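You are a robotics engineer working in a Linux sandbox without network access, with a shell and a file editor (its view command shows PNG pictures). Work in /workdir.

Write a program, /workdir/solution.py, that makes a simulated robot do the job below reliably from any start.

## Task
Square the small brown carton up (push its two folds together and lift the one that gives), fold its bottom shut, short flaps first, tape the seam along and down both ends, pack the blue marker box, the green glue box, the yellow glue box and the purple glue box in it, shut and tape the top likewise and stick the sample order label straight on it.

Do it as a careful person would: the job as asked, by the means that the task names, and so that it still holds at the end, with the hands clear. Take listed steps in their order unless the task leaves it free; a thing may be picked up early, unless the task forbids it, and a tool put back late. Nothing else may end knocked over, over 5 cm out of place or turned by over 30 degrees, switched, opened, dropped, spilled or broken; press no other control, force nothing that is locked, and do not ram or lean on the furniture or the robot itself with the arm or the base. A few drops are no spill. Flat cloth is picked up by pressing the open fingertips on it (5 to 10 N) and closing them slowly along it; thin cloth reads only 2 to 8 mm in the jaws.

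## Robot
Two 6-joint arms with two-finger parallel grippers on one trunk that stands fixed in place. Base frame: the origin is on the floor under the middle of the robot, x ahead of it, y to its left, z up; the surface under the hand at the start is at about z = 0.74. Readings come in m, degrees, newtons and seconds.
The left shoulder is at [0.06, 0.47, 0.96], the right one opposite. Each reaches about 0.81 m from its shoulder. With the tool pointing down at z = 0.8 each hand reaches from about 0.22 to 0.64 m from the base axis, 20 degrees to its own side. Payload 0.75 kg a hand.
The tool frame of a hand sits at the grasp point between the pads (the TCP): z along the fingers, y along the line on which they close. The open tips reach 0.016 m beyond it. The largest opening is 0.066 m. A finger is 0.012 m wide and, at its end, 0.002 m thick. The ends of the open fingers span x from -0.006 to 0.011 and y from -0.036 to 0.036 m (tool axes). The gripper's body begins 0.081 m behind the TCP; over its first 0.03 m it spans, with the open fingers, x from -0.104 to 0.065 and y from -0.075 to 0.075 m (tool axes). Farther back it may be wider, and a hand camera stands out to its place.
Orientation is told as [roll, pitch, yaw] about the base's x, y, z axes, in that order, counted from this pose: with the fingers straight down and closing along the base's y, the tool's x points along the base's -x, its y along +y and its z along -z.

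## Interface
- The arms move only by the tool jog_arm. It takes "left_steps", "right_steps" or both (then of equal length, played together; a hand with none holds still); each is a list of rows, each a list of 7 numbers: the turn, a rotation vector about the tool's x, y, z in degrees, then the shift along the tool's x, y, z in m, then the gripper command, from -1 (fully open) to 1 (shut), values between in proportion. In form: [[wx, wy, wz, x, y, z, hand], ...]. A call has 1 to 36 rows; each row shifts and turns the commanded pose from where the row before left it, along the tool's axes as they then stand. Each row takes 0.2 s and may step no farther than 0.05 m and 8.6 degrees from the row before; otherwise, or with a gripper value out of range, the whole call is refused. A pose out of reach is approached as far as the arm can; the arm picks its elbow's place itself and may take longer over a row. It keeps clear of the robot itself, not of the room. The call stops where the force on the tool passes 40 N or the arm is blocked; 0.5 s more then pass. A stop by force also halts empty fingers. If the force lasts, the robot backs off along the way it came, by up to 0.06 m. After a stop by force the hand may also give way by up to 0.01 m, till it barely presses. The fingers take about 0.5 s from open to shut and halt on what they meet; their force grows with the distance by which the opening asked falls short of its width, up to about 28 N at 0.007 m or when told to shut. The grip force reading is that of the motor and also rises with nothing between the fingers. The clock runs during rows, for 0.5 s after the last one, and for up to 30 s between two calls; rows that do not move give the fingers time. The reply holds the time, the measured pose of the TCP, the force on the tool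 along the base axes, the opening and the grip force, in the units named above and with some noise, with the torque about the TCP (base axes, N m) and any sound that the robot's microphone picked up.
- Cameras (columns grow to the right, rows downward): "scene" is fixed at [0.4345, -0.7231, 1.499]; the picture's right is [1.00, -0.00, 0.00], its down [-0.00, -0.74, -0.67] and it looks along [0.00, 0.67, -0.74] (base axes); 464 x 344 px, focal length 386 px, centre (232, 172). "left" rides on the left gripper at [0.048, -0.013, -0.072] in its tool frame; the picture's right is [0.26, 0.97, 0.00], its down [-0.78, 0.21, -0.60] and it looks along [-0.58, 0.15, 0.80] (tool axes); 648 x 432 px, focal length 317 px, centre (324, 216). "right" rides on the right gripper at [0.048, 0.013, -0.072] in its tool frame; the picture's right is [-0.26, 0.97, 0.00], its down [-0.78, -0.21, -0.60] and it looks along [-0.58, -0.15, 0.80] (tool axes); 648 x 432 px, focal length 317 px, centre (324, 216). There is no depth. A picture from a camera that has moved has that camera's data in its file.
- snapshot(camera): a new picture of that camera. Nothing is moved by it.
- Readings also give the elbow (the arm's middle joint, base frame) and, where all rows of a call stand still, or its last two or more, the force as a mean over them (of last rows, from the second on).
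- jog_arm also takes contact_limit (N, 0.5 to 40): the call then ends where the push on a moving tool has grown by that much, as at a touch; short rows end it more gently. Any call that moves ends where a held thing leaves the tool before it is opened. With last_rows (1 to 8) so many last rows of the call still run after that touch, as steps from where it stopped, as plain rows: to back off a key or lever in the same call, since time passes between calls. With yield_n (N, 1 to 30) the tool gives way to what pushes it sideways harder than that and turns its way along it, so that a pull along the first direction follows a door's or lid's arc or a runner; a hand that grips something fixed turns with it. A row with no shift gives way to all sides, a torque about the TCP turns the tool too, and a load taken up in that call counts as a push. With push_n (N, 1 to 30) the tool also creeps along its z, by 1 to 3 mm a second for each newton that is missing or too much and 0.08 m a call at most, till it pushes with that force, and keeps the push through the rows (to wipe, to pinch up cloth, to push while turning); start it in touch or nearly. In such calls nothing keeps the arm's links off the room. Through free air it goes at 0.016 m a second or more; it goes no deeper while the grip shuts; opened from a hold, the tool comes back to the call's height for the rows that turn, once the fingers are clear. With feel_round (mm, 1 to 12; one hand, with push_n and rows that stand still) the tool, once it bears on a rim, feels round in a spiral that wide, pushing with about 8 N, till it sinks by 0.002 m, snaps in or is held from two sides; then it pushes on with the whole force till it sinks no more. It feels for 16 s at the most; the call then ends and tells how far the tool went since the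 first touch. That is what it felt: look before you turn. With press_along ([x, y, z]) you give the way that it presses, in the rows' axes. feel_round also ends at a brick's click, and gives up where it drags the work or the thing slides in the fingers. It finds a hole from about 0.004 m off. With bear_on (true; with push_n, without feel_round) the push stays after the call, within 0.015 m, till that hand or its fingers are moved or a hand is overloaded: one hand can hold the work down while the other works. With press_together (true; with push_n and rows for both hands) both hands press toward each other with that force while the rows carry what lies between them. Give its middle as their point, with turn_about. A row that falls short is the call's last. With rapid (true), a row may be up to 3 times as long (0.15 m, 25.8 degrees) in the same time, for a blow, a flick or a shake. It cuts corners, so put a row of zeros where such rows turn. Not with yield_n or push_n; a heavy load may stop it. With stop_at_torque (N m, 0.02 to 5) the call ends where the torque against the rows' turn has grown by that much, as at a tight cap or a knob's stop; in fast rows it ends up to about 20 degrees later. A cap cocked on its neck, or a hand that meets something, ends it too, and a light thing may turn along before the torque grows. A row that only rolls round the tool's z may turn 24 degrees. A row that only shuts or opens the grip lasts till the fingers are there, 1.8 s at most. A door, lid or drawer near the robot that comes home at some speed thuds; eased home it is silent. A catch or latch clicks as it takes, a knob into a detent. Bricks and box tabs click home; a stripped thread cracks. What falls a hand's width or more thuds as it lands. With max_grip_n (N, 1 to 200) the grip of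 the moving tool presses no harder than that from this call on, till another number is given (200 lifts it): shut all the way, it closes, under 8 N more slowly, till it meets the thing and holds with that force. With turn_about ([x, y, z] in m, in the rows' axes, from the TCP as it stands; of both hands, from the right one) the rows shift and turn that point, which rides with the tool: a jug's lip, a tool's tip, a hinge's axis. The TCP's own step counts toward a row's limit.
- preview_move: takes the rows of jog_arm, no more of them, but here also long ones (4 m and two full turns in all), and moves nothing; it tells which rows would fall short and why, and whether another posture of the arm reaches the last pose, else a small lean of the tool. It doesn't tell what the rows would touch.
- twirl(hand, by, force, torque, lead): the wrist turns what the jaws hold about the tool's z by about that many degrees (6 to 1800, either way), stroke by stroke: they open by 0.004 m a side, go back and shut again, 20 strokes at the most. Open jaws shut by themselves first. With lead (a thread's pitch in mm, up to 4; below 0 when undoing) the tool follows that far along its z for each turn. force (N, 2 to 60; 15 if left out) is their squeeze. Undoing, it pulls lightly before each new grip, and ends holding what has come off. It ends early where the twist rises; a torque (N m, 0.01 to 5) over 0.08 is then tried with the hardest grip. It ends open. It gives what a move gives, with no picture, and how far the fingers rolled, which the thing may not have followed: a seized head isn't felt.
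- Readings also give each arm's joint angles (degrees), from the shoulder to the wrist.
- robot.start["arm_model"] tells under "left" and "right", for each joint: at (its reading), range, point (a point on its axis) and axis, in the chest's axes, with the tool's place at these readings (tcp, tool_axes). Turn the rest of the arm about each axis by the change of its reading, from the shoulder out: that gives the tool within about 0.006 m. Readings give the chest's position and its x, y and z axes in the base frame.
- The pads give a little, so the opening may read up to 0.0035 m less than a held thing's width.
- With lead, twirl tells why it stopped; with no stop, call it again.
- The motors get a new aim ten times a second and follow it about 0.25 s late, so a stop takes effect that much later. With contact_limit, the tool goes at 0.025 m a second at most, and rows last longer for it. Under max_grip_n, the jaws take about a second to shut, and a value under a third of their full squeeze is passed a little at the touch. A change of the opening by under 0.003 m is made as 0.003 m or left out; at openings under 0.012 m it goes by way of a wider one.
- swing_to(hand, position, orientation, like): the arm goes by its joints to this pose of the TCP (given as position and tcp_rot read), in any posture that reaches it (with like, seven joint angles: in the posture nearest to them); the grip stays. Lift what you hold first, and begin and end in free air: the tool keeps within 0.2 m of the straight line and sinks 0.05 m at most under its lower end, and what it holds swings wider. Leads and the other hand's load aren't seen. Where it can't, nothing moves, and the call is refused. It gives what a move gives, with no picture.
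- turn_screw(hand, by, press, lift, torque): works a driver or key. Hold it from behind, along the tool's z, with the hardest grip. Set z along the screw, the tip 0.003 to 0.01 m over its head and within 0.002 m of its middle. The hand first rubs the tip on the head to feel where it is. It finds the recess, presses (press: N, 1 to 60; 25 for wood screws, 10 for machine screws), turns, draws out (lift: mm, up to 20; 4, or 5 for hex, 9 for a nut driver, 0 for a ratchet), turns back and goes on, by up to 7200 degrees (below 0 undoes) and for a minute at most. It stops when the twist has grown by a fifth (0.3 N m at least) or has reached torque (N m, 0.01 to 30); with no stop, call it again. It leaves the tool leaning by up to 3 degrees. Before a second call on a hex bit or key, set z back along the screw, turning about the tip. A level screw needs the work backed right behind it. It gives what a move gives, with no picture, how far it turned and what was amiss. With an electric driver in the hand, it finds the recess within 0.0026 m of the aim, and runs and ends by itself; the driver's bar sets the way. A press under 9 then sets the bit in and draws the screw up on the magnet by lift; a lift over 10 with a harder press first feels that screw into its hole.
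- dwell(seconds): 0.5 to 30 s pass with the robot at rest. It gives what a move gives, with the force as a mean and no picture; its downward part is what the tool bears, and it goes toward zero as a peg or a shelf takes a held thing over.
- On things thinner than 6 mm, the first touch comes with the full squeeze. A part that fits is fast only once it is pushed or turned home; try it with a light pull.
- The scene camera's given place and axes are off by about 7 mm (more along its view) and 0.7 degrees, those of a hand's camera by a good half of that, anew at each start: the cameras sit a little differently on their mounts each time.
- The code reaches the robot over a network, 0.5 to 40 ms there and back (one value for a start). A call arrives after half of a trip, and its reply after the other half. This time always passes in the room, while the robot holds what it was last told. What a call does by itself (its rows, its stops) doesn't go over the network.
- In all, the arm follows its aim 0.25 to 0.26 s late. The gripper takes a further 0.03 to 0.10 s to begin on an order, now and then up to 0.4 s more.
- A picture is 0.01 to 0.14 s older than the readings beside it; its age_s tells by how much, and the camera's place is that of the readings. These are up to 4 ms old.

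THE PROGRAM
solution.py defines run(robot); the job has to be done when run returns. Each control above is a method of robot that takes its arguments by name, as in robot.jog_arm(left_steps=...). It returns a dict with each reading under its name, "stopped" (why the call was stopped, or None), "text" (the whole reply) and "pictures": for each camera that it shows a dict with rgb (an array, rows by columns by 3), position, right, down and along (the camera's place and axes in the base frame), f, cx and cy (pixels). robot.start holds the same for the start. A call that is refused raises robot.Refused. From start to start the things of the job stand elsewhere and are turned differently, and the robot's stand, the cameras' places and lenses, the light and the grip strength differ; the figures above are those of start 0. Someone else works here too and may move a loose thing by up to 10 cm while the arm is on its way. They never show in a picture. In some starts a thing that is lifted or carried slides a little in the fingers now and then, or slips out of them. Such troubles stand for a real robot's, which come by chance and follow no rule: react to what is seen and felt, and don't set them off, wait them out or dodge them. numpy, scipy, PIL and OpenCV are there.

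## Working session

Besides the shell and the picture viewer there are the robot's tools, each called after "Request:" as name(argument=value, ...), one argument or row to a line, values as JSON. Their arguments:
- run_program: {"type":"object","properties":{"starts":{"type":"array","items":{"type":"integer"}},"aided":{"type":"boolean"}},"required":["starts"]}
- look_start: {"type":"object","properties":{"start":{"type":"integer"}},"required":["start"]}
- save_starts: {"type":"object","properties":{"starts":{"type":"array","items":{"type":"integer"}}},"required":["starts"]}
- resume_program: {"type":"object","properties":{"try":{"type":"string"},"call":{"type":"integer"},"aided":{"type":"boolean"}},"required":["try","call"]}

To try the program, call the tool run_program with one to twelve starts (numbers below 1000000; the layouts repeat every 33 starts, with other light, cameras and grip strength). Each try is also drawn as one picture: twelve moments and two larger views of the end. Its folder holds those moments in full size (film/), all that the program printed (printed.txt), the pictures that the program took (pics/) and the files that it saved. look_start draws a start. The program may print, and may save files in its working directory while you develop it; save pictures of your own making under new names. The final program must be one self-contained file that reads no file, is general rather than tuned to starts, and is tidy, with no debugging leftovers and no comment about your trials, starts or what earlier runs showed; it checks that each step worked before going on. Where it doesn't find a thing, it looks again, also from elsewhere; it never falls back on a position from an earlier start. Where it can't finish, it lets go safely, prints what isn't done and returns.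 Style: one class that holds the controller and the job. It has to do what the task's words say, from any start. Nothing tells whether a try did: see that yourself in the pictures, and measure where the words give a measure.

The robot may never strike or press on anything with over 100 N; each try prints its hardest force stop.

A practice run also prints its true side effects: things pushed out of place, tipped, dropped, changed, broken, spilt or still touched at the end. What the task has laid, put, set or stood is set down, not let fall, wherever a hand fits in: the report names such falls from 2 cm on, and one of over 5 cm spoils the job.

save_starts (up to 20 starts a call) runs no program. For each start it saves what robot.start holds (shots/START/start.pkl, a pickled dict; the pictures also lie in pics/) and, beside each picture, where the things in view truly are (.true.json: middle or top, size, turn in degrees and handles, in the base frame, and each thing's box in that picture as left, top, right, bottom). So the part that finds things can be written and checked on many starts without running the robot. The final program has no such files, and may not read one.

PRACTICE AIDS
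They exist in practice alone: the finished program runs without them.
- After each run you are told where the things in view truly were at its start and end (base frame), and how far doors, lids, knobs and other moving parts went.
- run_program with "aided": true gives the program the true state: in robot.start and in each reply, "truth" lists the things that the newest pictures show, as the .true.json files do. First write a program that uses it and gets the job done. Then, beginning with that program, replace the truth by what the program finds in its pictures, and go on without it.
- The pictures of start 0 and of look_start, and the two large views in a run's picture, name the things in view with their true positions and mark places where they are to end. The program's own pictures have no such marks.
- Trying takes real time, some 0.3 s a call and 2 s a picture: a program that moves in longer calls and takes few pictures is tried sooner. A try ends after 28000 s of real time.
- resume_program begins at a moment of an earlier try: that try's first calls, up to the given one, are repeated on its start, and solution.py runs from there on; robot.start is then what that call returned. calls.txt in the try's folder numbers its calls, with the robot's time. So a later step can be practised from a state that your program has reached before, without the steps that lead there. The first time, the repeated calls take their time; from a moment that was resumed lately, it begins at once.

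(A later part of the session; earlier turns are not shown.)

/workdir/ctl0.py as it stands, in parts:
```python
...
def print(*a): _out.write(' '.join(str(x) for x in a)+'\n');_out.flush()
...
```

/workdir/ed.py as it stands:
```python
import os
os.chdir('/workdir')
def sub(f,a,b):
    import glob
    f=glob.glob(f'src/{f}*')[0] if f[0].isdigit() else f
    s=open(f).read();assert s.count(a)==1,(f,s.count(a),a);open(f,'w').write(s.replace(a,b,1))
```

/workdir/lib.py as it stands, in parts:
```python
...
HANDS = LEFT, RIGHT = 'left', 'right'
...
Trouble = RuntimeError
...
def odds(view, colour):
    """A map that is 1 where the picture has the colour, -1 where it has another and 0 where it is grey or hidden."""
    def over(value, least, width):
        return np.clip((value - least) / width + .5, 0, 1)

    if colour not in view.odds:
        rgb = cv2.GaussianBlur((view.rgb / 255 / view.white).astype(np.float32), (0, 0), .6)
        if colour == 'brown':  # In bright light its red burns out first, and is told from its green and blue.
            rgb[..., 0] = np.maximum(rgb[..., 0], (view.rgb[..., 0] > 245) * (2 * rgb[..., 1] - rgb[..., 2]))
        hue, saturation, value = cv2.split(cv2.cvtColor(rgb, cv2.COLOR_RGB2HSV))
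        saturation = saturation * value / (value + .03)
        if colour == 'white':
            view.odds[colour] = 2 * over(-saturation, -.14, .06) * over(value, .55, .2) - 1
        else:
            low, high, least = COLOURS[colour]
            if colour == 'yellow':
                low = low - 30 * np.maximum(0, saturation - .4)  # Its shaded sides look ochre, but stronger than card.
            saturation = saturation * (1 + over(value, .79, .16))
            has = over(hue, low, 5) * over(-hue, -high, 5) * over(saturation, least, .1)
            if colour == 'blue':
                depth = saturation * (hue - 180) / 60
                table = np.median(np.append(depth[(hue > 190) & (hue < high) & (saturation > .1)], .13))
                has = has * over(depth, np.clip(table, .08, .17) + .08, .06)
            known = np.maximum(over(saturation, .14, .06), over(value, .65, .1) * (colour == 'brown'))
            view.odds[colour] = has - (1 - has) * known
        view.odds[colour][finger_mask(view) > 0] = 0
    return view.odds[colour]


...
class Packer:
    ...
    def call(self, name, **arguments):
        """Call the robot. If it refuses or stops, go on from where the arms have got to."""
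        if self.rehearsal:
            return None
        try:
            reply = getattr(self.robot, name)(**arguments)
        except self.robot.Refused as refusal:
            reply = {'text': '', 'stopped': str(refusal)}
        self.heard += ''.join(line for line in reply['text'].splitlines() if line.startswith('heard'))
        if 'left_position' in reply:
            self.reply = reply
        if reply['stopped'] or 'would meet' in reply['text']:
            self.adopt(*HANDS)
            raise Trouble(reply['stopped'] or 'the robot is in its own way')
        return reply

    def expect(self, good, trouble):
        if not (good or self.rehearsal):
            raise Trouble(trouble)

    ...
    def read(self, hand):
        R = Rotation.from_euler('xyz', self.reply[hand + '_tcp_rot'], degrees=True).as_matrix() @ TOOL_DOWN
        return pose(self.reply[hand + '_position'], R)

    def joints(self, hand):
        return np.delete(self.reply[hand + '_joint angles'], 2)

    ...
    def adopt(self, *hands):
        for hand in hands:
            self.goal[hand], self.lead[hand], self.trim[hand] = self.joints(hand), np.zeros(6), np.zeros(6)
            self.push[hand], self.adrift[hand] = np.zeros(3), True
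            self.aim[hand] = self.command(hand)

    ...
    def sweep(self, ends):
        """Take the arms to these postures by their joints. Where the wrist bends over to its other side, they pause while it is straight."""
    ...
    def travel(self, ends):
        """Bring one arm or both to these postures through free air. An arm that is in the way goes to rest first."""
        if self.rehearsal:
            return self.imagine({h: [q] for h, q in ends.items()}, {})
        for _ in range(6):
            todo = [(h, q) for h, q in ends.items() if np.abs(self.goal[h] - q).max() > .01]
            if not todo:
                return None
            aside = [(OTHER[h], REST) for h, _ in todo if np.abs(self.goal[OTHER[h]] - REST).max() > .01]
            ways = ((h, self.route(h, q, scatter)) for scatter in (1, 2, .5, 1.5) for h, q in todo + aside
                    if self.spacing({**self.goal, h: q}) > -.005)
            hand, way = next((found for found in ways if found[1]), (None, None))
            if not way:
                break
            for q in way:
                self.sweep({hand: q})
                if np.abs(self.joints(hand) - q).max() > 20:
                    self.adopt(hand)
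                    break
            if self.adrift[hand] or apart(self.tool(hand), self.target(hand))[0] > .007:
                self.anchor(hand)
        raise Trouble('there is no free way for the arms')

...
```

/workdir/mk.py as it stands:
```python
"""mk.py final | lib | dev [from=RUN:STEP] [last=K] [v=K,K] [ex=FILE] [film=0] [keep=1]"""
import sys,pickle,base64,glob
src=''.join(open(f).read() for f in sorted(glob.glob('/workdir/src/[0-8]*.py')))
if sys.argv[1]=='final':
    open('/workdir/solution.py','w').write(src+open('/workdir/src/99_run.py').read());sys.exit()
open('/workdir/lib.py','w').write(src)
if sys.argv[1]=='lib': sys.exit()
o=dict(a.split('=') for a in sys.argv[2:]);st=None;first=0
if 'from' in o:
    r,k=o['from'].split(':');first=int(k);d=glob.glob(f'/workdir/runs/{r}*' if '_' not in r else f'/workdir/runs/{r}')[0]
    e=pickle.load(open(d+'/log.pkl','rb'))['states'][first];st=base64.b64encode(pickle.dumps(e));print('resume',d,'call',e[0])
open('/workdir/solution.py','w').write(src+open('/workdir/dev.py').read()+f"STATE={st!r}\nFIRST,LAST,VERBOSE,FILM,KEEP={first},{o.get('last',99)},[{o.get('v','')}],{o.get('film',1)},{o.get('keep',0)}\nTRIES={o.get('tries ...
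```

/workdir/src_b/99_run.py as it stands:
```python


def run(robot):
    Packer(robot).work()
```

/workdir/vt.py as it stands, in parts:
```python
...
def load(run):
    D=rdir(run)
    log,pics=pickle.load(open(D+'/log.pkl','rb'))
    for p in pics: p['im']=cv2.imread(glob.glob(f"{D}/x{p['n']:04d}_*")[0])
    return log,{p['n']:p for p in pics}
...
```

View /workdir/v/a.png

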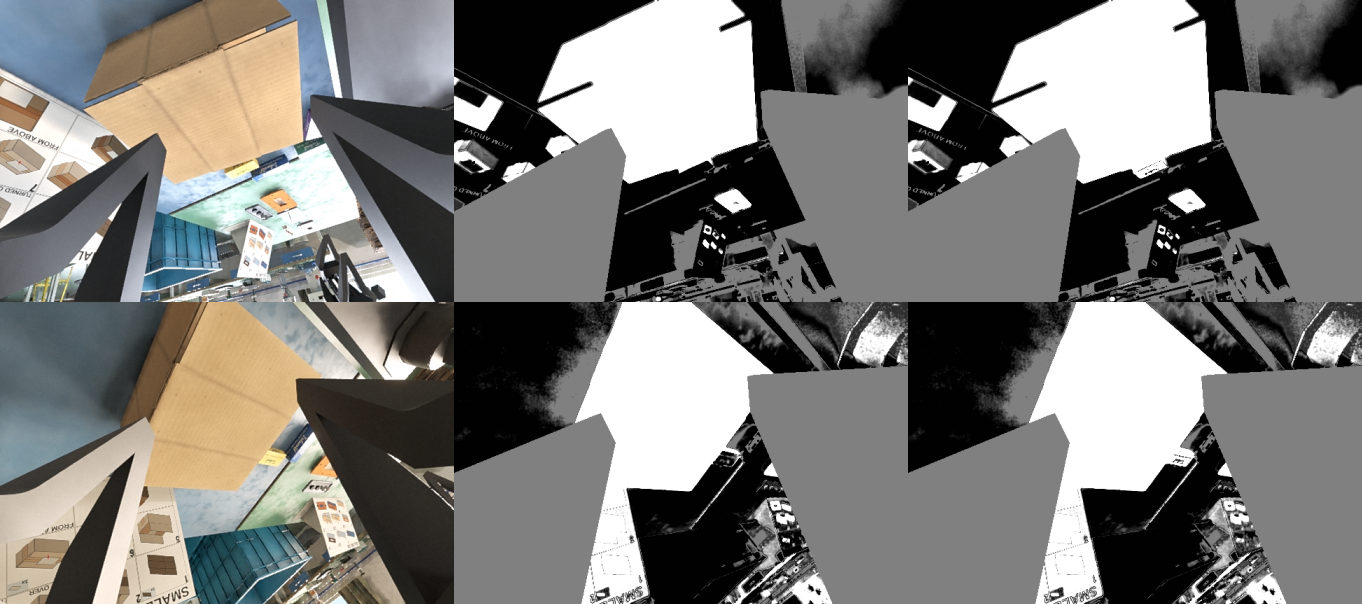

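```bash
cd /workdir && python3 - <<'EOF'
from ed import *
sub('08',"""            rgb[..., 0] = np.maximum(rgb[..., 0], (view.rgb[..., 0] > 245) * (2 * rgb[..., 1] - rgb[..., 2]))
""","""            red, green, blue = cv2.split(rgb)
            rgb[..., 0] = np.maximum(red, (2 * green - blue) * (view.rgb[..., 0] > 245) * (blue > .7 * green))
""")
EOF
python3 mk.py lib && python3 t_br2.py | cut -c1-170; grep -h "SHORT" runs/1[345]*/out.txt | cut -c1-260 | head -40; grep -l SHORT runs/1[345]*/out.txt | wc -l;  ls runs/1[345]*/out.txt | wc -l
```

```text
42 2156 430
[[  0.74431482 107.81395349]
 [  0.75992844 110.31627907]]
[-0.05 -0.02 -0.01  0.    0.16  0.26  0.41]
('147_start412', 121, 2, 4505) [   0.932  206.       0.429    0.019 -102.232   85.       0.075   -0.632    0.48    -0.246] [   0.877  193.       0.429    0.018 -102.199  
('143_start371', 305, 9, 2906) [  0.948 128.      0.379   0.029 -24.989  90.257 -14.259 -25.052  -3.032 -20.776] [  0.902 120.      0.38    0.029 -24.912  90.258 -15.548 
('147_start413', 109, 2, 975) [  0.995 191.      0.479   0.043 -89.985  87.335   0.02    0.161  -0.517  -0.897] [  0.964 185.      0.479   0.043 -89.922  87.478   0.02   
('143_start371', 423, 13, 5219) [  0.914 159.      0.373   0.038 -28.039  91.314  -0.475 -24.489  -2.496 -19.92 ] [  0.895 162.      0.377   0.036 -28.332  91.338 -16.113
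('143_start373', 336, 9, 1837) [  0.975 154.      0.38    0.026 -25.345  90.36  -16.474 -19.295 -16.249 -26.965] [  0.957 156.      0.38    0.026 -25.322  90.347 -16.39  
('147_start422', 465, 13, 965) [  0.95  115.      0.374   0.041 -27.743  91.181 -20.613 -23.305 -18.365 -22.647] [  0.935 115.      0.374   0.041 -27.739  91.171 -20.52  
('152_start415', 448, 13, 28466) [  0.698 125.      0.385   0.021 -22.899  90.335 -17.598  -8.008 -22.665 -20.102] [  0.928 154.      0.385   0.02  -24.049  90.472 -15.25
('152_start415', 481, 13, 25856) [  0.675 102.      0.384   0.021 -23.717  90.403 -15.013 -18.172  -2.954 -19.877] [  0.911 133.      0.385   0.021 -24.164  90.467 -14.73
('152_start415', 550, 14, 19500) [  0.611  91.      0.385  -0.052 -19.559  90.272  30.801 100.     13.182 100.   ] [  0.851 114.      0.385  -0.052 -19.387  90.282 -15.07
('152_start516', 302, 9, 16806) [  0.704 112.      0.38    0.025 -26.146  90.19  -16.137 -24.783 -21.364 -21.094] [  0.966 144.      0.379   0.026 -26.111  90.268 -14.686
('152_start415', 431, 12, 21798) [  0.655  93.      0.383   0.031 -25.066  90.196 -17.623  -0.591 -16.79  -20.087] [  0.92  126.      0.38    0.021 -24.525  90.323 -12.44
('152_start415', 411, 12, 25063) [  0.669  87.      0.381   0.032 -24.834  90.714 -11.846 -25.627 -24.16  -18.468] [  0.96  121.      0.381   0.031 -24.806  90.752 -15.06
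('152_start415', 505, 13, 19718) [  0.536  82.      0.381   0.023 -22.558  90.136 -22.78   -2.389 -18.    -19.116] [  0.88  139.      0.381   0.022 -23.521  90.265 -15.83
('152_start415', 277, 9, 31531) [  0.559  71.      0.374   0.022 -22.656  90.06  -18.352  -2.246 -21.39  -17.068] [  0.969 127.      0.375   0.021 -24.256  90.208 -15.255
SHORT 245 ["right hand out of reach, approached as far as the arm can: row 8 (row 8: the arm can't take that pose from this posture; short by 0.012 m and 6.0 degrees)"]
SHORT 257 ["right hand out of reach, approached as far as the arm can: row 8 (row 8: the arm can't take that pose from this posture; short by 0.01 m and 6.0 degrees)"]
SHORT 310 ["right hand out of reach, approached as far as the arm can: row 8 (row 8: the arm can't take that pose from this posture; short by 0.008 m and 6.0 degrees)"]
SHORT 355 ["left hand out of reach, approached as far as the arm can: row 25 (row 25: the arm can't take that pose from this posture; short by 0.007 m and 2.0 degrees)"]
SHORT 474 ["right hand out of reach, approached as far as the arm can: row 1 (row 1: the arm would meet the robot's body; short by 0.012 m and 1.0 degrees)"]
SHORT 343 ["left hand out of reach, approached as far as the arm can: row 28 (row 28: the arm can't take that pose from this posture; short by 0.006 m and 3.0 degrees)"]
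6
80
```

```bash
cd /workdir && grep -n -B3 -A4 "SHORT" runs/1[345]*/out.txt | cut -c1-230 | sed 's/runs\///; s/out.txt//'; cat > t_sing.py <<'EOF'
import glob,pickle,os,re,lib
from lib import *
np.set_printoptions(precision=0,suppress=True,linewidth=200)
for f in sorted(glob.glob('runs/1[345]*/out.txt')):
    for m in re.finditer(r'SHORT (\d+) \["(\w+)',open(f).read()):
        n,h=int(m[1]),m[2];L=pickle.load(open(f[:-7]+'log.pkl','rb'))
        print(f,n,h)
        for k,name,r,g in L['calls']:
            if n-1<=k<=n+2: print('  ',k,name,'goal',g[h],'read',np.delete(r[h+'_joint angles'],2),'z %.3f'%r[h+'_position'][2],'t %.1f'%r['time'])
EOF
python3 t_sing.py
```

```text
132_start327/-62-== 8 turn the carton over n226 t397
132_start327/-63-  do action [1] [0, 1]
132_start327/-64-  conf 231 carton (0,0,0) 127 0
132_start327/:65:SHORT 245 ["right hand out of reach, approached as far as the arm can: row 8 (row 8: the arm can't take that pose from this posture; short by 0.012 m and 6.0 degrees)"]
132_start327/-66-  see 249 carton  (378,28,-27,90,2,-2,1,-3) moved(-2,3,-2) err(-2,1,0) 0.94 253
132_start327/-67-[251] end B(344,-52,792) y153 t90 FB90 LB102 LW88 RB103 
132_start327/-68-== 9 spread the top flaps n251 t453
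132_start327/-69-  do action [] [0, 0]
--
138_start368/-61-== 8 turn the carton over n237 t454
138_start368/-62-  do action [1] [0, 1]
138_start368/-63-  conf 242 carton (0,0,0) 104 0
138_start368/:64:SHORT 257 ["right hand out of reach, approached as far as the arm can: row 8 (row 8: the arm can't take that pose from this posture; short by 0.01 m and 6.0 degrees)"]
138_start368/-65-  see 261 carton  (381,25,-25,91,2,-1,2,-1) moved(1,0,0) err(2,1,1) 0.96 282
138_start368/-66-[263] end B(344,-55,792) y154 t90 LW88 RB102 
138_start368/-67-== 9 spread the top flaps n263 t511
138_start368/-68-  do action [] [0, 0]
--
138_start372/-81-== 8 turn the carton over n292 t535
138_start372/-82-  do action [1] [0, 1]
138_start372/-83-  conf 297 carton (0,0,0) 114 0
138_start372/:84:SHORT 310 ["right hand out of reach, approached as far as the arm can: row 8 (row 8: the arm can't take that pose from this posture; short by 0.008 m and 6.0 degrees)"]
138_start372/-85-  see 314 carton  (380,27,-25,90,1,-2,3,-1) moved(0,2,0) err(0,1,0) 0.99 296
138_start372/-86-[316] end B(345,-54,792) y155 t90 FB91 LW89 RB103 
138_start372/-87-== 9 spread the top flaps n316 t591
138_start372/-88-  do action [] [0, 0]
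--
141_start344/-103-[354] end B(348,-49,792) y154 t90 BB90 BT-23 FT-20 LT-20 LW88 RB96 RT-20 
141_start344/-104-== 12 pack the green box n354 t654
141_start344/-105-  do pick [0, 22, 0] [1]
141_start344/:106:SHORT 355 ["left hand out of reach, approached as far as the arm can: row 25 (row 25: the arm can't take that pose from this posture; short by 0.007 m and 2.0 degrees)"]
141_start344/-107-  conf 359 green (-2,0,1) 62 0
141_start344/-108-  conf 362 green (-1,0,0) 105 0
141_start344/-109-  inspect 366 (-5,1,2,0,-1,0) 0.94 115 
141_start344/-110-  do lower [0, 0] [0]
--
142_start346/-66-  do action [78, 58] [0, 1]
142_start346/-67-  tight right 6
142_start346/-68-  conf 473 carton (0,0,0) 84 4
142_start346/:69:SHORT 474 ["right hand out of reach, approached as far as the arm can: row 1 (row 1: the arm would meet the robot's body; short by 0.012 m and 1.0 degrees)"]
142_start346/-70-Trying to fold the long top flaps: the robot is in its own way
142_start346/-71-  see 487 carton  (335,-19,-29,91,46,81,4,81) moved(1,-1,0) err(9,2,1) 0.94 308
142_start346/-72-  do action [78, 58] [0, 1]
142_start346/-73-  tight right 6
--
152_start546/-99-  conf 338 purple (2,0,0) 106 0
152_start546/-100-  inspect 342 (-4,0,3,0,-1,0) 0.99 72 
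152_start546/-101-  do lower [6, 0] [0]
152_start546/:102:SHORT 343 ["left hand out of reach, approached as far as the arm can: row 28 (row 28: the arm can't take that pose from this posture; short by 0.006 m and 3.0 degrees)"]
152_start546/-103-  inspect 347 (1,0,0,0,1,0) 0.99 90 
152_start546/-104-  conf 348 carton (-15,-19,-15) 11 100
152_start546/-105-Trying to pack the purple box: the carton is not where it was
152_start546/-106-  see 356 carton NOT (379,29,-25,91,-17,-27,-21,-21) moved(0,0,0) err(81,71,44) 0.48 82 0.47 78 upright 13Traceback (most recent call last):
  File "/workdir/t_sing.py", line 6, in <module>
    n,h=int(m[1]),m[2];L=pickle.load(open(f[:-7]+'log.pkl','rb'))
                                     ~~~~^^^^^^^^^^^^^^^^^^^^^^^
FileNotFoundError: [Errno 2] No such file or directory: 'runs/132_start327/log.pkl'
```

```bash
cd /workdir && sed -i "s/^for f in sorted(glob.glob('runs\/1\[345\]\*\/out.txt')):/for f in [f for f in sorted(glob.glob('runs\/1[345]*\/out.txt')) if os.path.exists(f[:-7]+'log.pkl')]:/" t_sing.py && python3 t_sing.py; grep -n "^34[2-6]" runs/152_start546/calls.txt | cut -c1-300; sed -n 1,200p src/50_carton.py
```

```text
runs/141_start344/out.txt 355 left
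   354 snapshot goal [44. 23. 57. 20. 88. 89.] read [45. 24. 56. 20. 89. 90.] z 1.082 t 653.6
   355 jog_arm goal [  40.   -7.  137.  156.  -26. -136.] read [ 41.   0. 117. 102.   1. -61.] z 1.028 t 659.4
   356 jog_arm goal [  40.   -8.  140.  160.  -30. -144.] read [ 42.   0. 120.  45.   4.  -8.] z 1.000 t 660.8
   357 swing_to goal [ 42.   0. 120.  45.   4.  -8.] read [ 42.   0. 120.  46.   4.  -9.] z 1.000 t 661.7
runs/142_start346/out.txt 474 right
   473 snapshot goal [ 56.  12. 151. -10. -38.   0.] read [ 56.  12. 151. -11. -38.   0.] z 0.836 t 850.7
   474 jog_arm goal [ 56.  13. 151. -11. -38.   0.] read [ 56.  13. 151. -11. -38.   0.] z 0.834 t 851.4
   475 jog_arm goal [ 56.  13. 151. -11. -38.   0.] read [ 56.  13. 151. -11. -38.   0.] z 0.834 t 853.1
   476 jog_arm goal [ 56.  13. 151. -11. -38.   0.] read [ 56.  13. 151. -11. -38.   0.] z 0.834 t 854.9
runs/152_start546/out.txt 343 left
   342 snapshot goal [   7.   11.  127. -173.  -63.    6.] read [   7.   11.  127. -173.  -63.    6.] z 0.834 t 624.4
   343 jog_arm goal [ 35.  24.  82. -40.  27. -51.] read [ 26.  20.  95. -74.  -0. -40.] z 1.006 t 630.7
   344 jog_arm goal [ 46.  30.  62.  18.  66. -75.] read [  41.   16.   98.   15.   48. -108.] z 0.924 t 634.5
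   345 swing_to goal [  41.   16.   98.   15.   48. -108.] read [  41.   16.   98.   15.   48. -108.] z 0.924 t 635.2
342:342 624.5 s snapshot
343:343 630.7 s jog_arm
344:344 634.5 s jog_arm
345:345 635.2 s swing_to
346:346 637.2 s jog_arm

    # ---- The carton

    def rim(self):
        """The middle of the upper end of the standing carton."""
        return carton_pose(self.stance, self.place['carton']) @ pose(HEIGHT / 2 * Z)

    def foresee(self, stance, figures, long=0., short=0.):
        """Note how the carton should stand after a motion."""
        self.stance = stance
        self.note('carton', [*figures[:3], 2 if stance == 'flat' else 90, long, short, long, short])
        self.require(lambda: self.nearness('carton', ['table'] + ['stand'] * (stance == 'flat')) > .004 + .006 * self.wary,
                     'the carton would touch something')

    def drag(self, goal):
        """Slide the flat carton under the fingertips of both hands."""
        def slide(across, tilt):
            def at(figures, z):
                points = {h: carry(flat_pose(*figures), (-.15 * SIDE[h], across, .011 + z)) for h in HANDS}
                return {h: tips(p, pointing(unit((p - SHOULDER[h]) * [1, 1, 0]), tilt)) for h, p in points.items()}

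            self.gap = {h: .004 for h in HANDS}
            self.reach(at(self.place['carton'][:3], .06))
            self.confirm('carton')
            way = np.linspace(self.place['carton'][:3], goal, 4)
            self.move(at(way[0], .001), speed=.06)
            self.press({h: -7 * Z for h in HANDS})
            self.move(*(at(figures, .001) for figures in way[1:]), speed=.04, turn=10)
            self.move(at(goal, .06), pushes={h: 0 * Z for h in HANDS})
            for figures in way[2:]:
                self.foresee('flat', figures)

        self.perform(slide, product((-.04, 0, .04), (0, 9)), touching=['carton'])
        self.watch('carton')

    def site(self, best, *steps, sliding=False):
        """A place for the standing carton, as near as can be to the best one, at which these steps can be done."""
        def workable(figures, wary):
            if sliding:
                self.slide(figures)
            self.wary = wary
            self.foresee(self.stance, figures, *self.place['carton'][4:6])
            for step in steps:
                step()

        best = np.maximum(best, (self.table[0, 0] + .045, -1, -90))
        places = best + np.array(list(product((0, .015, .03), np.arange(-3, 5) * .015, (0, 5, -5, 10))))
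        places = sorted(places, key=lambda f: norm((f - best) * [1, 1, .003]))[:50]
        return next((f for wary in (1, .4, 0) for f in places if self.feasible(workable, f, wary)), best)

    def slide(self, goal):
        """Slide the standing carton to a goal between the open fingers of both hands."""
        def action(*tilts):
            def at(figures, out=0., up=0.):
                T = flat_pose(*figures, self.rim()[2, 3] - .03 + up)
                return {h: T @ corner(SIDE[h] * (.0883 + out) * Y, pointing(-SIDE[h] * Y, tilt)) for h, tilt in zip(HANDS, tilts)}

            start, self.gap = self.place['carton'], {h: OPEN for h in HANDS}
            self.reach(at(start[:3], .045, .03))
            self.confirm('carton')
            self.move(at(start[:3], .02), at(start[:3]), speed=.05)
            self.press({h: -6 * SIDE[h] * self.rim()[:3, 1] for h in HANDS})
            self.move(*(at(figures) for figures in np.linspace(start[:3], goal, 4)[1:]), speed=.04, turn=10)
            self.press({h: 0 * Z for h in HANDS})
            self.move(at(goal, .02), at(goal, .045, .03), speed=.05)
            self.foresee(self.stance, goal, *start[4:6])

        self.perform(action, product((78, 68, 58), repeat=2), touching=['carton'])
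        self.watch('carton')

    def handily(self, best, step):
        """Do a step on the standing carton. If it stands badly for that, free the hands and slide it first."""
        if not self.feasible(step):
            self.free_hands()
            self.slide(self.site(best, step, sliding=True))
        step()

    def feel_table(self):
        """Lower both hands in small steps till they sink no more."""
        hands = () if self.rehearsal else HANDS
        for _ in range(7):
            if hands:
                before = {h: self.tool(h)[2, 3] for h in hands}
                self.shift({h: -.002 * Z for h in hands})
                hands = [h for h in hands if before[h] - self.tool(h)[2, 3] > .0004]

    def square(self):
        """Push the folds together, lift the right one, and bend the walls beyond square so that they stay there.

        Where the right arm would not reach, the left hand slides the carton toward it on the way.
        """
        def left(out, z=0.):
            return {LEFT: T @ tips(np.array([-.2425 - out, 0, floor[LEFT] + z + .0015]), pointing(X, 45) @ rz(turn))}

        def right(radius, angle, tilt, z=0., pivot=0.):
            return {RIGHT: T @ corner((pivot, 0, floor[RIGHT] + BOARD + z) + radius * ry(-angle) @ X, pointing(-X, tilt))}

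        def top(angle, z=0.):
            return {LEFT: T @ tips((-.18, 0, BOARD + z) + WIDTH * ry(-angle) @ X, pointing(X, 0) @ rz(turn))}

        def span():
            return norm(carry(self.tool(LEFT), TIP * Z) - carry(self.tool(RIGHT), (-.006, 0, TIP)))

        def action(late, slide, way):
            nonlocal T, turn, floor
            T, turn, floor, self.gap = start, way, {h: 0. for h in HANDS}, {LEFT: 0, RIGHT: OPEN}
            self.reach({**left(.032, .07), **right(.164, shear, early, .07)})
            self.confirm('carton')
            low = {**left(.032), **right(.164, 2, early)}
            self.move({h: shifted(low[h], .004 * Z) for h in HANDS}, speed=.06)
            self.feel_table()
            floor, table = {h: (self.tool(h) - low[h])[2, 3] + .0005 for h in HANDS}, self.tool(LEFT)[2, 3]
            self.move({**left(.032, .002), **right(.164, shear, early)}, speed=.04)
            for out in .025, .016, .007, -.002:
                floor[LEFT] += max(0, table + .002 - self.tool(LEFT)[2, 3])
                self.move(left(out, .002), speed=.03)
            self.shift({LEFT: (table + .0005 - self.tool(LEFT)[2, 3]) * Z})
            if shear < 12:
                self.foresee('flat', [*carry(T, (WIDTH - LENGTH) / 2 * X)[:2], heading(T)])
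                shut = span()
                for angle, radius in (4.5, .394), (8, .39), (11, .385), (12, .376):
                    self.move(right(radius, angle, early + 2, pivot=-.241), speed=.04)
                    if span() < shut - .005:
                        break
                else:
                    self.move(right(.4, 7, early, pivot=-.241), right(.165, 6, early), right(.19, 4, early), left(.015, .01), speed=.04)
                    self.expect(False, 'the carton does not open')
            marks, foot = [], inverse(T) @ self.target(LEFT)
            for angle in range(max(35, 10 * int(shear / 10) + 15), 96, 10):
                T, up = start @ pose(np.interp(angle, [45, 85], [0, slide]) * X), np.interp(angle, [35, 45], [0, .006 * bool(slide)])
                marks.append({LEFT: T @ shifted(foot, up * Z), **right(.16, angle, np.interp(angle, [35, 95], [30, late]))})
            self.move(*marks, speed=.05)
            self.move(right(.157, 97, late), speed=.03)
            self.move({**left(.03, .01), **right(.157, 99, late)}, left(.1, .08), left(.12, .2), top(98, .04), speed=.1)
            self.move(top(98), speed=.05)
            self.press({LEFT: -15 * Z})
            self.move({**top(107), **right(.165, 106, late)}, speed=.05)
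            self.shift({RIGHT: .06 * T[:3, 0] + .08 * Z})
            self.move(top(118), top(129, -.002), speed=.05, pushes={LEFT: -5 * Z})
            self.call('dwell', seconds=4)
            self.move(top(120), top(110), top(100), top(90), top(90, .05), speed=.08, pushes={LEFT: 0 * Z})
            self.foresee('lying', [*carry(T, -LENGTH / 2 * X)[:2], heading(T)])

        shear, T, turn, floor = self.place['carton'][3], None, None, None
        start = flat_pose(*self.place['carton'][:3]) @ pose(((LENGTH - WIDTH * cos(shear)) / 2 + .018) * X)
        early = (33, 37, 30)[self.tries % 3]
        if shear < 78:
            if self.stance == 'flat' and not self.rehearsal and not self.feasible(self.square):
                self.make_room()
                return self.square()
            self.perform(action, product((28, 36), (0, .03, .06), (90, -90)), touching=['carton', 'table'])
            self.watch('carton')
        return self.expect(self.place['carton'][3] > 78, 'the carton is not square')

    def upend(self):
        """Take the carton by its short bottom flaps and stand it on its top flaps."""
        def action(up, lean, *end):
            def at(angle, lift=0., back=0.):
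                start, share = self.place['carton'], angle / 90
                p = (1 - share) * carry(carton_pose('lying', start), .117 * Z)[:2] + share * np.array(end)
                T = flat_pose(*p, (1 - share) * start[2] - 90 * share, TABLE + .254 * sin(angle) + .0883 * cos(angle) + lift)
                R = pointing(Y, 90 - lean)
                return {h: T @ pose(R=rx(-angle)) @ pose((-.1215 * SIDE[h], 0, up) - back * R[:, 2], R) for h in HANDS}

            self.gap = {h: .04 for h in HANDS}
            self.reach(at(0, back=.07))
            self.confirm('carton')
            self.move(at(0, back=.04))
            self.settle(*HANDS)
            self.move(at(0), speed=.06)
            self.grip({h: 0 for h in HANDS})
            self.move(*(at(angle, .02) for angle in range(0, 91, 15)), speed=.1)
            self.move(at(90), speed=.04)
            self.grip({h: .03 for h in HANDS})
            self.shift({h: .04 * Z - .03 * X for h in HANDS})
            self.foresee('upended', [*end, -90])

        grasps = (0, 27), (0, 32), (.025, 27), (.05, 20), (.04, 27)
        ends = [x for x in (.385, .365, .345, .325) if x > min(.38, self.table[0, 0] + .07)]
        if self.stance != 'upended':
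            self.square()
            self.perform(action, [(*grasp, x, 0) for grasp in grasps for x in ends], touching=['carton'])
            self.watch('carton')
        self.expect(self.stance == 'upended', 'the carton does not stand')

    def crease(self):
        """Fold both short flaps in, pinch them against their walls, and take the carton by them to where it can be shut."""
        def action(*leans):
            def at(x, z, gap=OPEN):
                mark = {}
                for hand, lean in zip(HANDS, leans):
                    point = np.array([SIDE[hand] * (x - .1215 - gap / 2), lean / 400 - .02, z - BOARD])
                    mark[hand] = self.rim() @ tips(point, pointing(Y, lean * np.interp(x, [-.05, .04], [2, 1])))
                return mark

            self.gap = {h: OPEN for h in HANDS}
            self.reach(at(-.05, .1))
            self.confirm('carton')
            self.move(at(-.05, .06), *(at(.055 * sin(a) - .004 * cos(a), .055 * cos(a) + .004 * sin(a)) for a in (-15, 0, 20, 40, 60, 80, 95)),
                      at(.05, -.022), speed=.06)
```

```bash
cd /workdir; sed -n 200,300p src/50_carton.py; cat src/60_tape.py
```

```text
                      at(.05, -.022), speed=.06)
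            self.expect(all(self.tool(h)[2, 3] < self.target(h)[2, 3] + .015 for h in HANDS), 'a short flap is not folded in')
            self.insist(at(.005, -.022, .008), gaps={h: 0 for h in HANDS}, speed=.02, max_grip_n=200)
            self.call('dwell', seconds=3)
            pinched = self.rehearsal or all(.0038 < self.opening(h) < .012 for h in HANDS)
            start, marks = self.place['carton'], []
            for figures in np.linspace(start[:3], goal if pinched else start[:3], 5):
                self.foresee(self.stance, figures, start[4], 100)
                marks.append(at(.005, -.012 if self.stance == 'upended' else -.02, .008))
            self.move(*marks, at(.005, -.02, .008), speed=.08)
            self.insist(at(.052, -.022), gaps={h: OPEN for h in HANDS}, speed=.03)
            self.move(at(.052, .02), at(-.03, .03))
            self.expect(pinched, 'something is in the way of a short flap')

        best = SEALING if self.stance == 'upended' else CLOSING
        goal = best if self.rehearsal else self.site(best, self.fold, self.tape)
        self.perform(action, product((0, 10), (18, 22)), touching=['carton'])
        self.watch('carton')
        self.expect(self.place['carton'][[5, 7]].min() > 50, 'the short flaps do not stay in')

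    def insist(self, mark, **options):
        """A move in which the fingers may lose their touch with the work."""
        for _ in range(4):
            try:
                return self.move(mark, **options)
            except Trouble as trouble:
                if 'left the tool' not in str(trouble):
                    raise
        raise Trouble('the fingers keep losing their hold')

    def fold(self):
        """Fold both long flaps in at once, and hold them down till their creases have taken it."""
        def action(most):
            def at(a, z=0.):
                p = rx(a) @ (0, .002, .062) + (0, .0865, z + .002)
                tilt = np.interp(a, [0, 70], [20, most])
                return {h: self.rim() @ corner(p * (1, SIDE[h], 1), pointing(-SIDE[h] * Y, tilt)) for h in HANDS}

            first, self.gap = min(self.place['carton'][[4, 6]].min(), 0) - 18, {h: OPEN for h in HANDS}
            self.reach(at(first, .05))
            self.confirm('carton')
            self.move(at(first))
            self.move(*(at(a) for a in np.linspace(first, 92, 9)[1:]), speed=.05)
            self.call('dwell', seconds=4)
            self.move(at(75), at(50), at(30), at(30, .04), speed=.08)
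            self.foresee(self.stance, self.place['carton'], 52, 100)

        self.perform(action, [(48,), (44,), (40,)], touching=['carton'])
        self.watch('carton')
        self.expect(self.place['carton'][[4, 6]].min() > 35, 'the long flaps do not stay in')

    def turn_over(self):
        """Clamp the carton by its long walls. The right hand rolls it over, with the left fingertips for a pivot."""
        def action(share):
            def at(angle, lift=0., out=0.):
                z = max(.106 * cos(angle), -.0845 * cos(angle)) + .1233 * abs(sin(angle)) + lift
                T = flat_pose(*(start + angle / 180 * (goal - start)), TABLE + z)
                down, dip = ry(angle) @ -Z, np.interp(angle, [0, 60, 120, 180], [7, 0, 0, -9])
                return {LEFT: T @ tips((.0883 + out) * Y, pointing(-Y, 81)),
                        RIGHT: T @ tips(-(.0883 + out) * Y, frame(Y * cos(dip) + down * sin(dip), -down) @ rz(12))}

            start, across, self.gap = self.place['carton'][:3], self.rim()[:3, 1], {LEFT: 0, RIGHT: OPEN}
            goal = start + share * (np.maximum(FILLING, (self.table[0, 0] + .045, -1, -90)) - start)
            self.reach(at(0, .04, .035))
            self.confirm('carton')
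            self.move(at(0, 0, .02), at(0, 0, .006))
            self.settle(*HANDS)
            self.move(at(0), speed=.03)
            self.press({h: -14 * SIDE[h] * across for h in HANDS})
            self.move(at(0, .02), speed=.04)
            self.move(*(at(angle, .02) for angle in range(15, 181, 15)), speed=.08, turn=25)
            self.move(at(180, -.001), speed=.03)
            self.press({h: 0 * Z for h in HANDS})
            self.move(at(180, 0, .015), at(180, .04, .035), speed=.05)
            self.foresee('upright', goal)

        if self.stance != 'upright':
            self.perform(action, [(1,), (.5,), (0,)], touching=['carton'])
            self.watch('carton')

    def flare(self):
        """Bend the top flaps outward, so that there is room for the hand between them."""
        def action(side, half, flap, turns):
            def at(a, up=0., back=0.):
                return {h: self.rim() @ tips(SIDE[h] * side * (half + flap * sin(a) + .031 - back) + (flap * cos(a) - .018 + up) * Z, R)
                        for h, R in zip(HANDS, turns)}

            self.gap = {h: OPEN for h in HANDS}
            self.reach(at(0, .04, .015))
            self.confirm('carton')
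            self.move(at(0, 0, .015))
            self.move(at(0), at(12), at(25), at(38), speed=.05)
            self.call('dwell', seconds=3)
            self.move(at(15), at(15, .04))

        self.perform(partial(action, Y, .0865, LONG_FLAP), [([pointing(-X, -t)] * 2,) for t in (10, 18)], touching=['carton'])
        self.foresee('upright', self.place['carton'], -19)
        self.perform(partial(action, -X, .1215, SHORT_FLAP), [([pointing(-Y, 0), pointing(Y, t)],) for t in (25, 32, 39)],
                     touching=['carton'])
        self.foresee('upright', self.place['carton'], -19, -19)
        self.watch('carton')

    # ---- The tape

    def take_gun(self):
        """Take the gun by its handle, at a slant at which the butt comes to rest on the hand."""
        def action(slant, turn):
            def at(z):
                return {RIGHT: shifted(resting('gun', self.place['gun']) @ gun_grasp(slant, turn), z * Z)}

            self.gap[RIGHT] = .05
            self.reach(at(.07))
            self.confirm('gun', RIGHT)
            self.move(at(.04))
            self.settle(RIGHT)
            self.confirm('gun', RIGHT)
            self.probe(at(0))
            self.settle(RIGHT)
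            self.grip({RIGHT: 0})
            self.expect(abs(self.opening(RIGHT) - .023) < .006, 'the gun is not in the fingers')
            self.hold_gun(inverse(gun_grasp(54)), bulk=False)
            del self.world['gun']
            self.move(at(.08 + .2 * sin(54 - slant)), speed=.05)
            self.hold_gun(self.held[RIGHT].pose)

        if not self.held[RIGHT]:
            self.perform(action, product(SLANTS, (0, 9, -9)), [RIGHT], ['gun', 'table'])

    def hold_gun(self, T, bulk=True):
        """Note how the gun sits in the hand. On its way up from its place or down to it, its bulk is known to fit."""
        points = np.vstack([beads(solid) for solid in gun_solids(T)]) if bulk else carry(T, [(.02, 0, 0)])
        self.held[RIGHT] = SimpleNamespace(name='gun', pose=T, points=points, width=.024, mass=.4, tip=carry(T, ROLLER))

    def show_gun(self, yaw):
        """Hold the gun up before both cameras, to see where its roller is."""
        T, self.gap[LEFT] = flat_pose(.43, -.15, yaw, 1.08), OPEN
        self.reach({RIGHT: T @ inverse(self.held[RIGHT].pose)})
        self.travel({LEFT: self.vantage(LEFT, carry(T, .05 * X), T[:3, :3] @ (0, .24, .17))})
        self.expect(self.inspect(RIGHT, HANDS, .008, 2, 2), 'the gun is not to be made out in the hand')

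    def return_gun(self):
        """Lay the gun down where it was at the start."""
        def action(slant, farther, turn):
            figures = self.home['gun'] + (farther, 0, turn)
            low = resting('gun', figures) @ gun_grasp(slant)
            self.reach({RIGHT: shifted(low, (.09 + .2 * sin(54 - slant)) * Z)})
            self.hold_gun(self.held[RIGHT].pose, bulk=False)
            self.move({RIGHT: shifted(low, (.02 + .2 * sin(54 - slant)) * Z)})
            self.move({RIGHT: low}, speed=.03)
            self.held[RIGHT] = None
            self.note('gun', figures)
            self.require(lambda: not (farther or turn) or self.nearness('gun', ['table']) > .004, 'the gun would touch something')
            self.grip({RIGHT: .05})
            self.shift({RIGHT: .07 * Z})

        if self.held[RIGHT] or norm((self.place['gun'] - self.home['gun']) * [1, 1, .002]) > .042:
            self.take_gun()
            self.park(LEFT)
            self.perform(action, product(SLANTS, (0, .015, .025), (0, 9, -9)), [RIGHT], ['gun', 'table'])
            self.watch('gun', [RIGHT])

    def stroke(self, lower):
        """Roll the tape up the far end, along the seam and down the near end, while the left hand holds the flaps.
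        The lower the handle is at the near end, the less the push twists the gun in the fingers."""
        def gun(x, z, rise, y=0.):
            R = np.column_stack([ry(rise) @ X, ry(rise) @ Z, -Y])
            return {RIGHT: top @ pose((x, y, z) - R @ ROLLER, R) @ inverse(self.held[RIGHT].pose)}

        def over(z, x=-.06, y=0.):
            return {LEFT: top @ tips(np.array([x, y, z]), pointing(X, 30))}

        def beside(z, y=.06):
            return {LEFT: top @ corner(np.array([.04, y, z]), pointing(-Y, 40))}

        top, self.gap[LEFT] = self.rim() @ pose(.002 * Z), OPEN
        along, force = top[:3, 0], min(9 + self.tries, 13)
        self.reach({**over(.15), **gun(.165, -.015, 78)})
        self.confirm('carton')
        self.move(over(.06))
        self.move(over(.004), speed=.05)
        self.press({LEFT: -18 * Z})
        self.foresee(self.stance, self.place['carton'], 90, 100)
        self.move(gun(.15, -.034, 80), speed=.08)
        self.settle(RIGHT)
        self.heard = ''
        self.move(gun(.135, -.034, 80), speed=.03)
        self.press({RIGHT: 4 * Z - force * along})
        lag = self.follow(RIGHT, -along)
        self.move(gun(.135 - lag, -.004, 76), speed=.03)
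        self.move(gun(.135, .012, 74), gun(.131, .022 + lag / 2, 72), speed=.03, pushes={RIGHT: 4 * Z})
        self.listen('rip', 'the tape does not take on the far end')
        self.settle(RIGHT, tolerance=.003)
        self.move(gun(.11 - 1.3 * lag, .022 + lag / 2, 72), speed=.03, pushes={RIGHT: -2 * along})
        self.move(gun(.108 - 1.3 * lag, .012, 72), speed=.02, pushes={RIGHT: -9 * Z - 2 * along})
        self.move(gun(.055, .012, 72), speed=.04)
        self.press({RIGHT: -11 * Z})
        self.move(over(.02, -.075), pushes={LEFT: 0 * Z})
        self.move(over(.04, -.09, .1), beside(.04, .1), beside(.02))
        self.move(beside(.002), speed=.04, pushes={LEFT: -15 * Z})
        self.move(gun(-.06, .012, 60), gun(-.12, .012, 50), speed=.05, pushes={RIGHT: -9 * Z - along})
        self.move(gun(-.143, .01, 45 - .7 * lower), speed=.03, pushes={RIGHT: -2 * along})
        self.settle(RIGHT, tolerance=.003)
        self.expect('snap' not in self.heard, 'the tape has torn on the seam')
        self.listen('rip', 'the tape does not run along the seam')
        self.move(gun(-.143, -.008, 42 - lower), speed=.03, pushes={RIGHT: -3 * Z})
        for more in 0, 3:
            if not (more and 'rip' in self.heard):
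                self.move(gun(-.135, -.01, 40 - lower), speed=.02, pushes={RIGHT: (force + more) * along - 3 * Z})
                self.move(gun(-.135 + self.follow(RIGHT, along), -.03, 38 - lower), speed=.03)
        self.listen('rip', 'the tape does not take on the near end')
        self.move(gun(-.16, -.026, 45 - lower), speed=.04, pushes={RIGHT: 0 * Z})
        self.move(gun(-.175, .01, 55), gun(-.19, .05, 55, -.06), speed=.04)
        for _ in range(2):
            if not self.rehearsal and 'snap' not in self.heard:
                self.shift({RIGHT: .04 * (Z - Y)}, speed=.04)
        self.listen('snap', 'the tape has not come off the gun')
        self.move(beside(.06), pushes={LEFT: 0 * Z})

    def tape(self):
        self.park(LEFT)
        self.take_gun()
        self.perform(self.show_gun, [(20,), (0,), (40,)], [RIGHT])
        self.perform(self.stroke, [(20,), (14,), (8,), (0,)], touching=['carton'])
        self.watch('carton')
        self.expect(self.place['carton'][[4, 6]].min() > 75, 'the tape does not hold the flaps')
```

```bash
cd /workdir && grep -n -B2 -A4 "class Trouble" src/*.py && python3 - <<'EOF'
from ed import *
sub('10',"""        if reply['stopped'] or 'would meet' in reply['text']:
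            self.adopt(*HANDS)
            raise Trouble(reply['stopped'] or 'the robot is in its own way')
        return reply
""","""        if reply['stopped'] or 'would meet' in reply['text']:
            self.adopt(*HANDS)
            raise Trouble(reply['stopped'] or 'the robot is in its own way')
        if 'short by' in reply['text']:
            self.adopt(*(h for h in HANDS if h + '_steps' in arguments))
            raise Shortfall('an arm falls short of its way')
        return reply
""")
sub('20',"""            for q in way:
                self.sweep({hand: q})
                if np.abs(self.joints(hand) - q).max() > 20:
                    self.adopt(hand)
                    break
""","""            with suppress(Shortfall):
                for q in way:
                    self.sweep({hand: q})
                    if np.abs(self.joints(hand) - q).max() > 20:
                        self.adopt(hand)
                        break
""")
sub('20',"for _ in range(6):\n            todo","for _ in range(8):\n            todo")
EOF
```

```text
(no output)
```

```bash
cd /workdir && grep -n "Trouble *=\|class " src/*; cat src/05_math.py | head -30; cat src/99_run.py; cat src/70_label.py
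```

```text
src/05_math.py:3:Trouble = RuntimeError
src/10_motion.py:3:class Packer:

# What is raised where a step does not work.
Trouble = RuntimeError


# ---- Geometry


def sin(a):
    return np.sin(np.radians(a))


def cos(a):
    return np.cos(np.radians(a))


def atan(y, x):
    return np.degrees(np.arctan2(y, x))


def wrap(a, period=360.):
    return (a + period / 2) % period - period / 2


def norm(v):
    return np.sqrt(np.sum(np.square(v), axis=-1))


def unit(v):
    return np.asarray(v, float) / (norm(v)[..., None] + 1e-12)


def run(robot):
    Packer(robot).work()

    # ---- The label

    def take_label(self, turn, dip, yaw):
        """Pinch the end of the label that stands out from the feeder, and draw it off."""
        def at(back, x=0., z=0.):
            T = flat_pose(*self.place['label'], FEEDER_TOP - .001)
            return {RIGHT: T @ label_grasp(turn, dip, yaw, x - .042, z) @ pose(-back * Z)}

        clear, self.gap[RIGHT] = .025 + .025 * sin(yaw), .016 + .03 * sin(dip)
        self.reach(at(clear, -.004, .045))
        self.confirm('label')
        self.move(at(clear))
        self.settle(RIGHT)
        self.move(at(0), speed=.04)
        self.settle(RIGHT)
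        self.grip({RIGHT: 0})
        sheet = inverse(label_grasp(turn, 0, yaw)) @ pose(R=ry(DROOP)) @ pose(.041 * X)
        self.held[RIGHT] = SimpleNamespace(name='label', pose=sheet, **vars(EMPTY))
        self.move(at(0, -.006, .012), at(0, -.013, .06), at(0, -.018, .13), speed=.06)
        self.held[RIGHT].points = beads(cuboid(sheet, (*LABEL[:2], .02)))

    def label_place(self):
        return self.rim() @ pose((0, -.04, .002))

    def rubber(self, x, y, z):
        return {LEFT: self.label_place() @ corner(np.array([x, y, z]), pointing(-Y, 50))}

    def lay_label(self):
        """Lay the label on the right flap, far edge first, and hold it down with the left hand while the right lets go."""
        def at(a, dip, z=0.):
            T = self.label_place() @ pose((.057, 0, z) - .098 * ry(a) @ X, ry(dip + DROOP)) @ pose(.041 * X)
            return {RIGHT: T @ inverse(held.pose)}

        held, self.gap[LEFT] = self.held[RIGHT], OPEN
        self.reach(at(38, 25, .04))
        self.travel({LEFT: self.vantage(LEFT, self.label_place()[:3, 3], np.array([.05, .1, .3]))})
        self.confirm('carton', LEFT)
        self.inspect(RIGHT, [LEFT], .003, droop=5)
        self.move(at(38, 25, .02))
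        self.settle(RIGHT)
        self.move(at(38, 25), at(28, 28), at(18, 35), at(9, 40), speed=.03)
        self.held[RIGHT], self.gap[LEFT] = None, .03
        self.reach(self.rubber(.03, .08, .05))
        self.move(self.rubber(.03, 0, .03), self.rubber(.03, 0, .001), speed=.05)
        self.press({LEFT: -8 * Z})
        self.grip({RIGHT: .008})
        self.shift({RIGHT: self.rim()[:3, :3] @ (-.025, 0, .004)}, speed=.03)
        self.shift({RIGHT: .07 * Z - .1 * Y}, speed=.06)
        self.move(self.rubber(-.04, 0, .001), speed=.04)
        self.move(self.rubber(-.04, .05, .06), pushes={LEFT: 0 * Z})

    def find_label(self):
        """How the label lies on the carton, or None."""
        if self.rehearsal:
            return np.zeros(3)
        self.gap[LEFT] = OPEN
        self.park(RIGHT)
        for offset in (-.02, .05, .3), (-.1, .1, .35):
            self.travel({LEFT: self.vantage(LEFT, self.label_place()[:3, 3], np.array(offset))})
            view = self.confirm('carton', LEFT)
            found = fit([view], lambda f: posed_shape('label', self.label_place() @ flat_pose(*f, 0)), np.zeros(3),
                        np.array([.02, .02, 10]))
            if found.share > .6 and found.count > 25:
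                return found.figures
        return None

    def label(self):
        def action(*variant):
            self.take_label(*variant)
            self.perform(self.lay_label, touching=['carton'])

        if self.held[RIGHT]:
            self.perform(self.lay_label, touching=['carton'])
        elif not self.tries or self.find_label() is None:
            self.watch('label', [RIGHT])
            grasps = sorted(product((1, -1), (15, 22, 30, 38, 45), (0, 20, 40, 55)), key=lambda g: 2 * g[1] + g[2])
            self.perform(action, grasps, [RIGHT], ['label', 'feeder'])
        figures = self.find_label()
        self.expect(figures is not None, 'the label is not on the carton')
        self.expect(abs(figures[2]) < 8, 'the label is not straight')

    def rub_label(self):
        """Rub the label down along both sides, from its middle outward."""
        def action():
            self.gap[LEFT] = .03
            self.reach(self.rubber(0, .05, .06))
            self.confirm('carton')
            for y, x in product((-.022, .022), (.038, -.038)):
                self.move(self.rubber(0, y, .02), pushes={LEFT: 0 * Z})
                self.move(self.rubber(0, y, .001), speed=.04, pushes={LEFT: -7 * Z})
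                self.move(self.rubber(x, y, .001), speed=.04)
                self.move(self.rubber(x, y, .02), speed=.06, pushes={LEFT: 0 * Z})
            self.shift({LEFT: .05 * Z})

        self.perform(action, hands=[LEFT], touching=['carton'])
```

```bash
cd /workdir && python3 - <<'EOF'
from ed import *
sub('10',"""            raise Trouble(reply['stopped'] or 'the robot is in its own way')
        return reply
""","""            raise Trouble(reply['stopped'] or 'the robot is in its own way')
        if 'short by' in reply['text']:
            self.adopt(*(h for h in HANDS if h + '_steps' in arguments))
            raise Trouble('an arm falls short of its way')
        return reply
""")
sub('20',"""            for q in way:
                self.sweep({hand: q})
                if np.abs(self.joints(hand) - q).max() > 20:
                    self.adopt(hand)
                    break
""","""            try:
                for q in way:
                    self.sweep({hand: q})
                    self.expect(np.abs(self.joints(hand) - q).max() < 20, 'an arm falls short of its way')
            except Trouble as trouble:
                if 'falls short' not in str(trouble):
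                    raise
                self.adopt(hand)
""")
sub('20',"for _ in range(6):\n            todo","for _ in range(8):\n            todo")
EOF
grep -h SHORT runs/1[12]*/out.txt | cut -c1-200 | head -20; python3 mk.py dev from=152_start546:11 last=11
```

```text
SHORT 215 ['right hand out of reach, approached as far as the arm can: row 7 (row 7: joint 4 at its end (1 is at the shoulder); short by 0.025 m and 4.0 degrees)']
SHORT 262 ["right hand out of reach, approached as far as the arm can: row 8 (row 8: the arm can't take that pose from this posture; short by 0.008 m and 6.0 degrees)"]
SHORT 386 ["left hand out of reach, approached as far as the arm can: row 14 (row 14: the arm can't take that pose from this posture; short by 0.017 m and 4.0 degrees)"]
SHORT 554 ["right hand out of reach, approached as far as the arm can: row 13 (row 13: the arm can't take that pose from this posture; short by 0.01 m and 3.0 degrees)"]
resume /workdir/runs/152_start546 call 332
```

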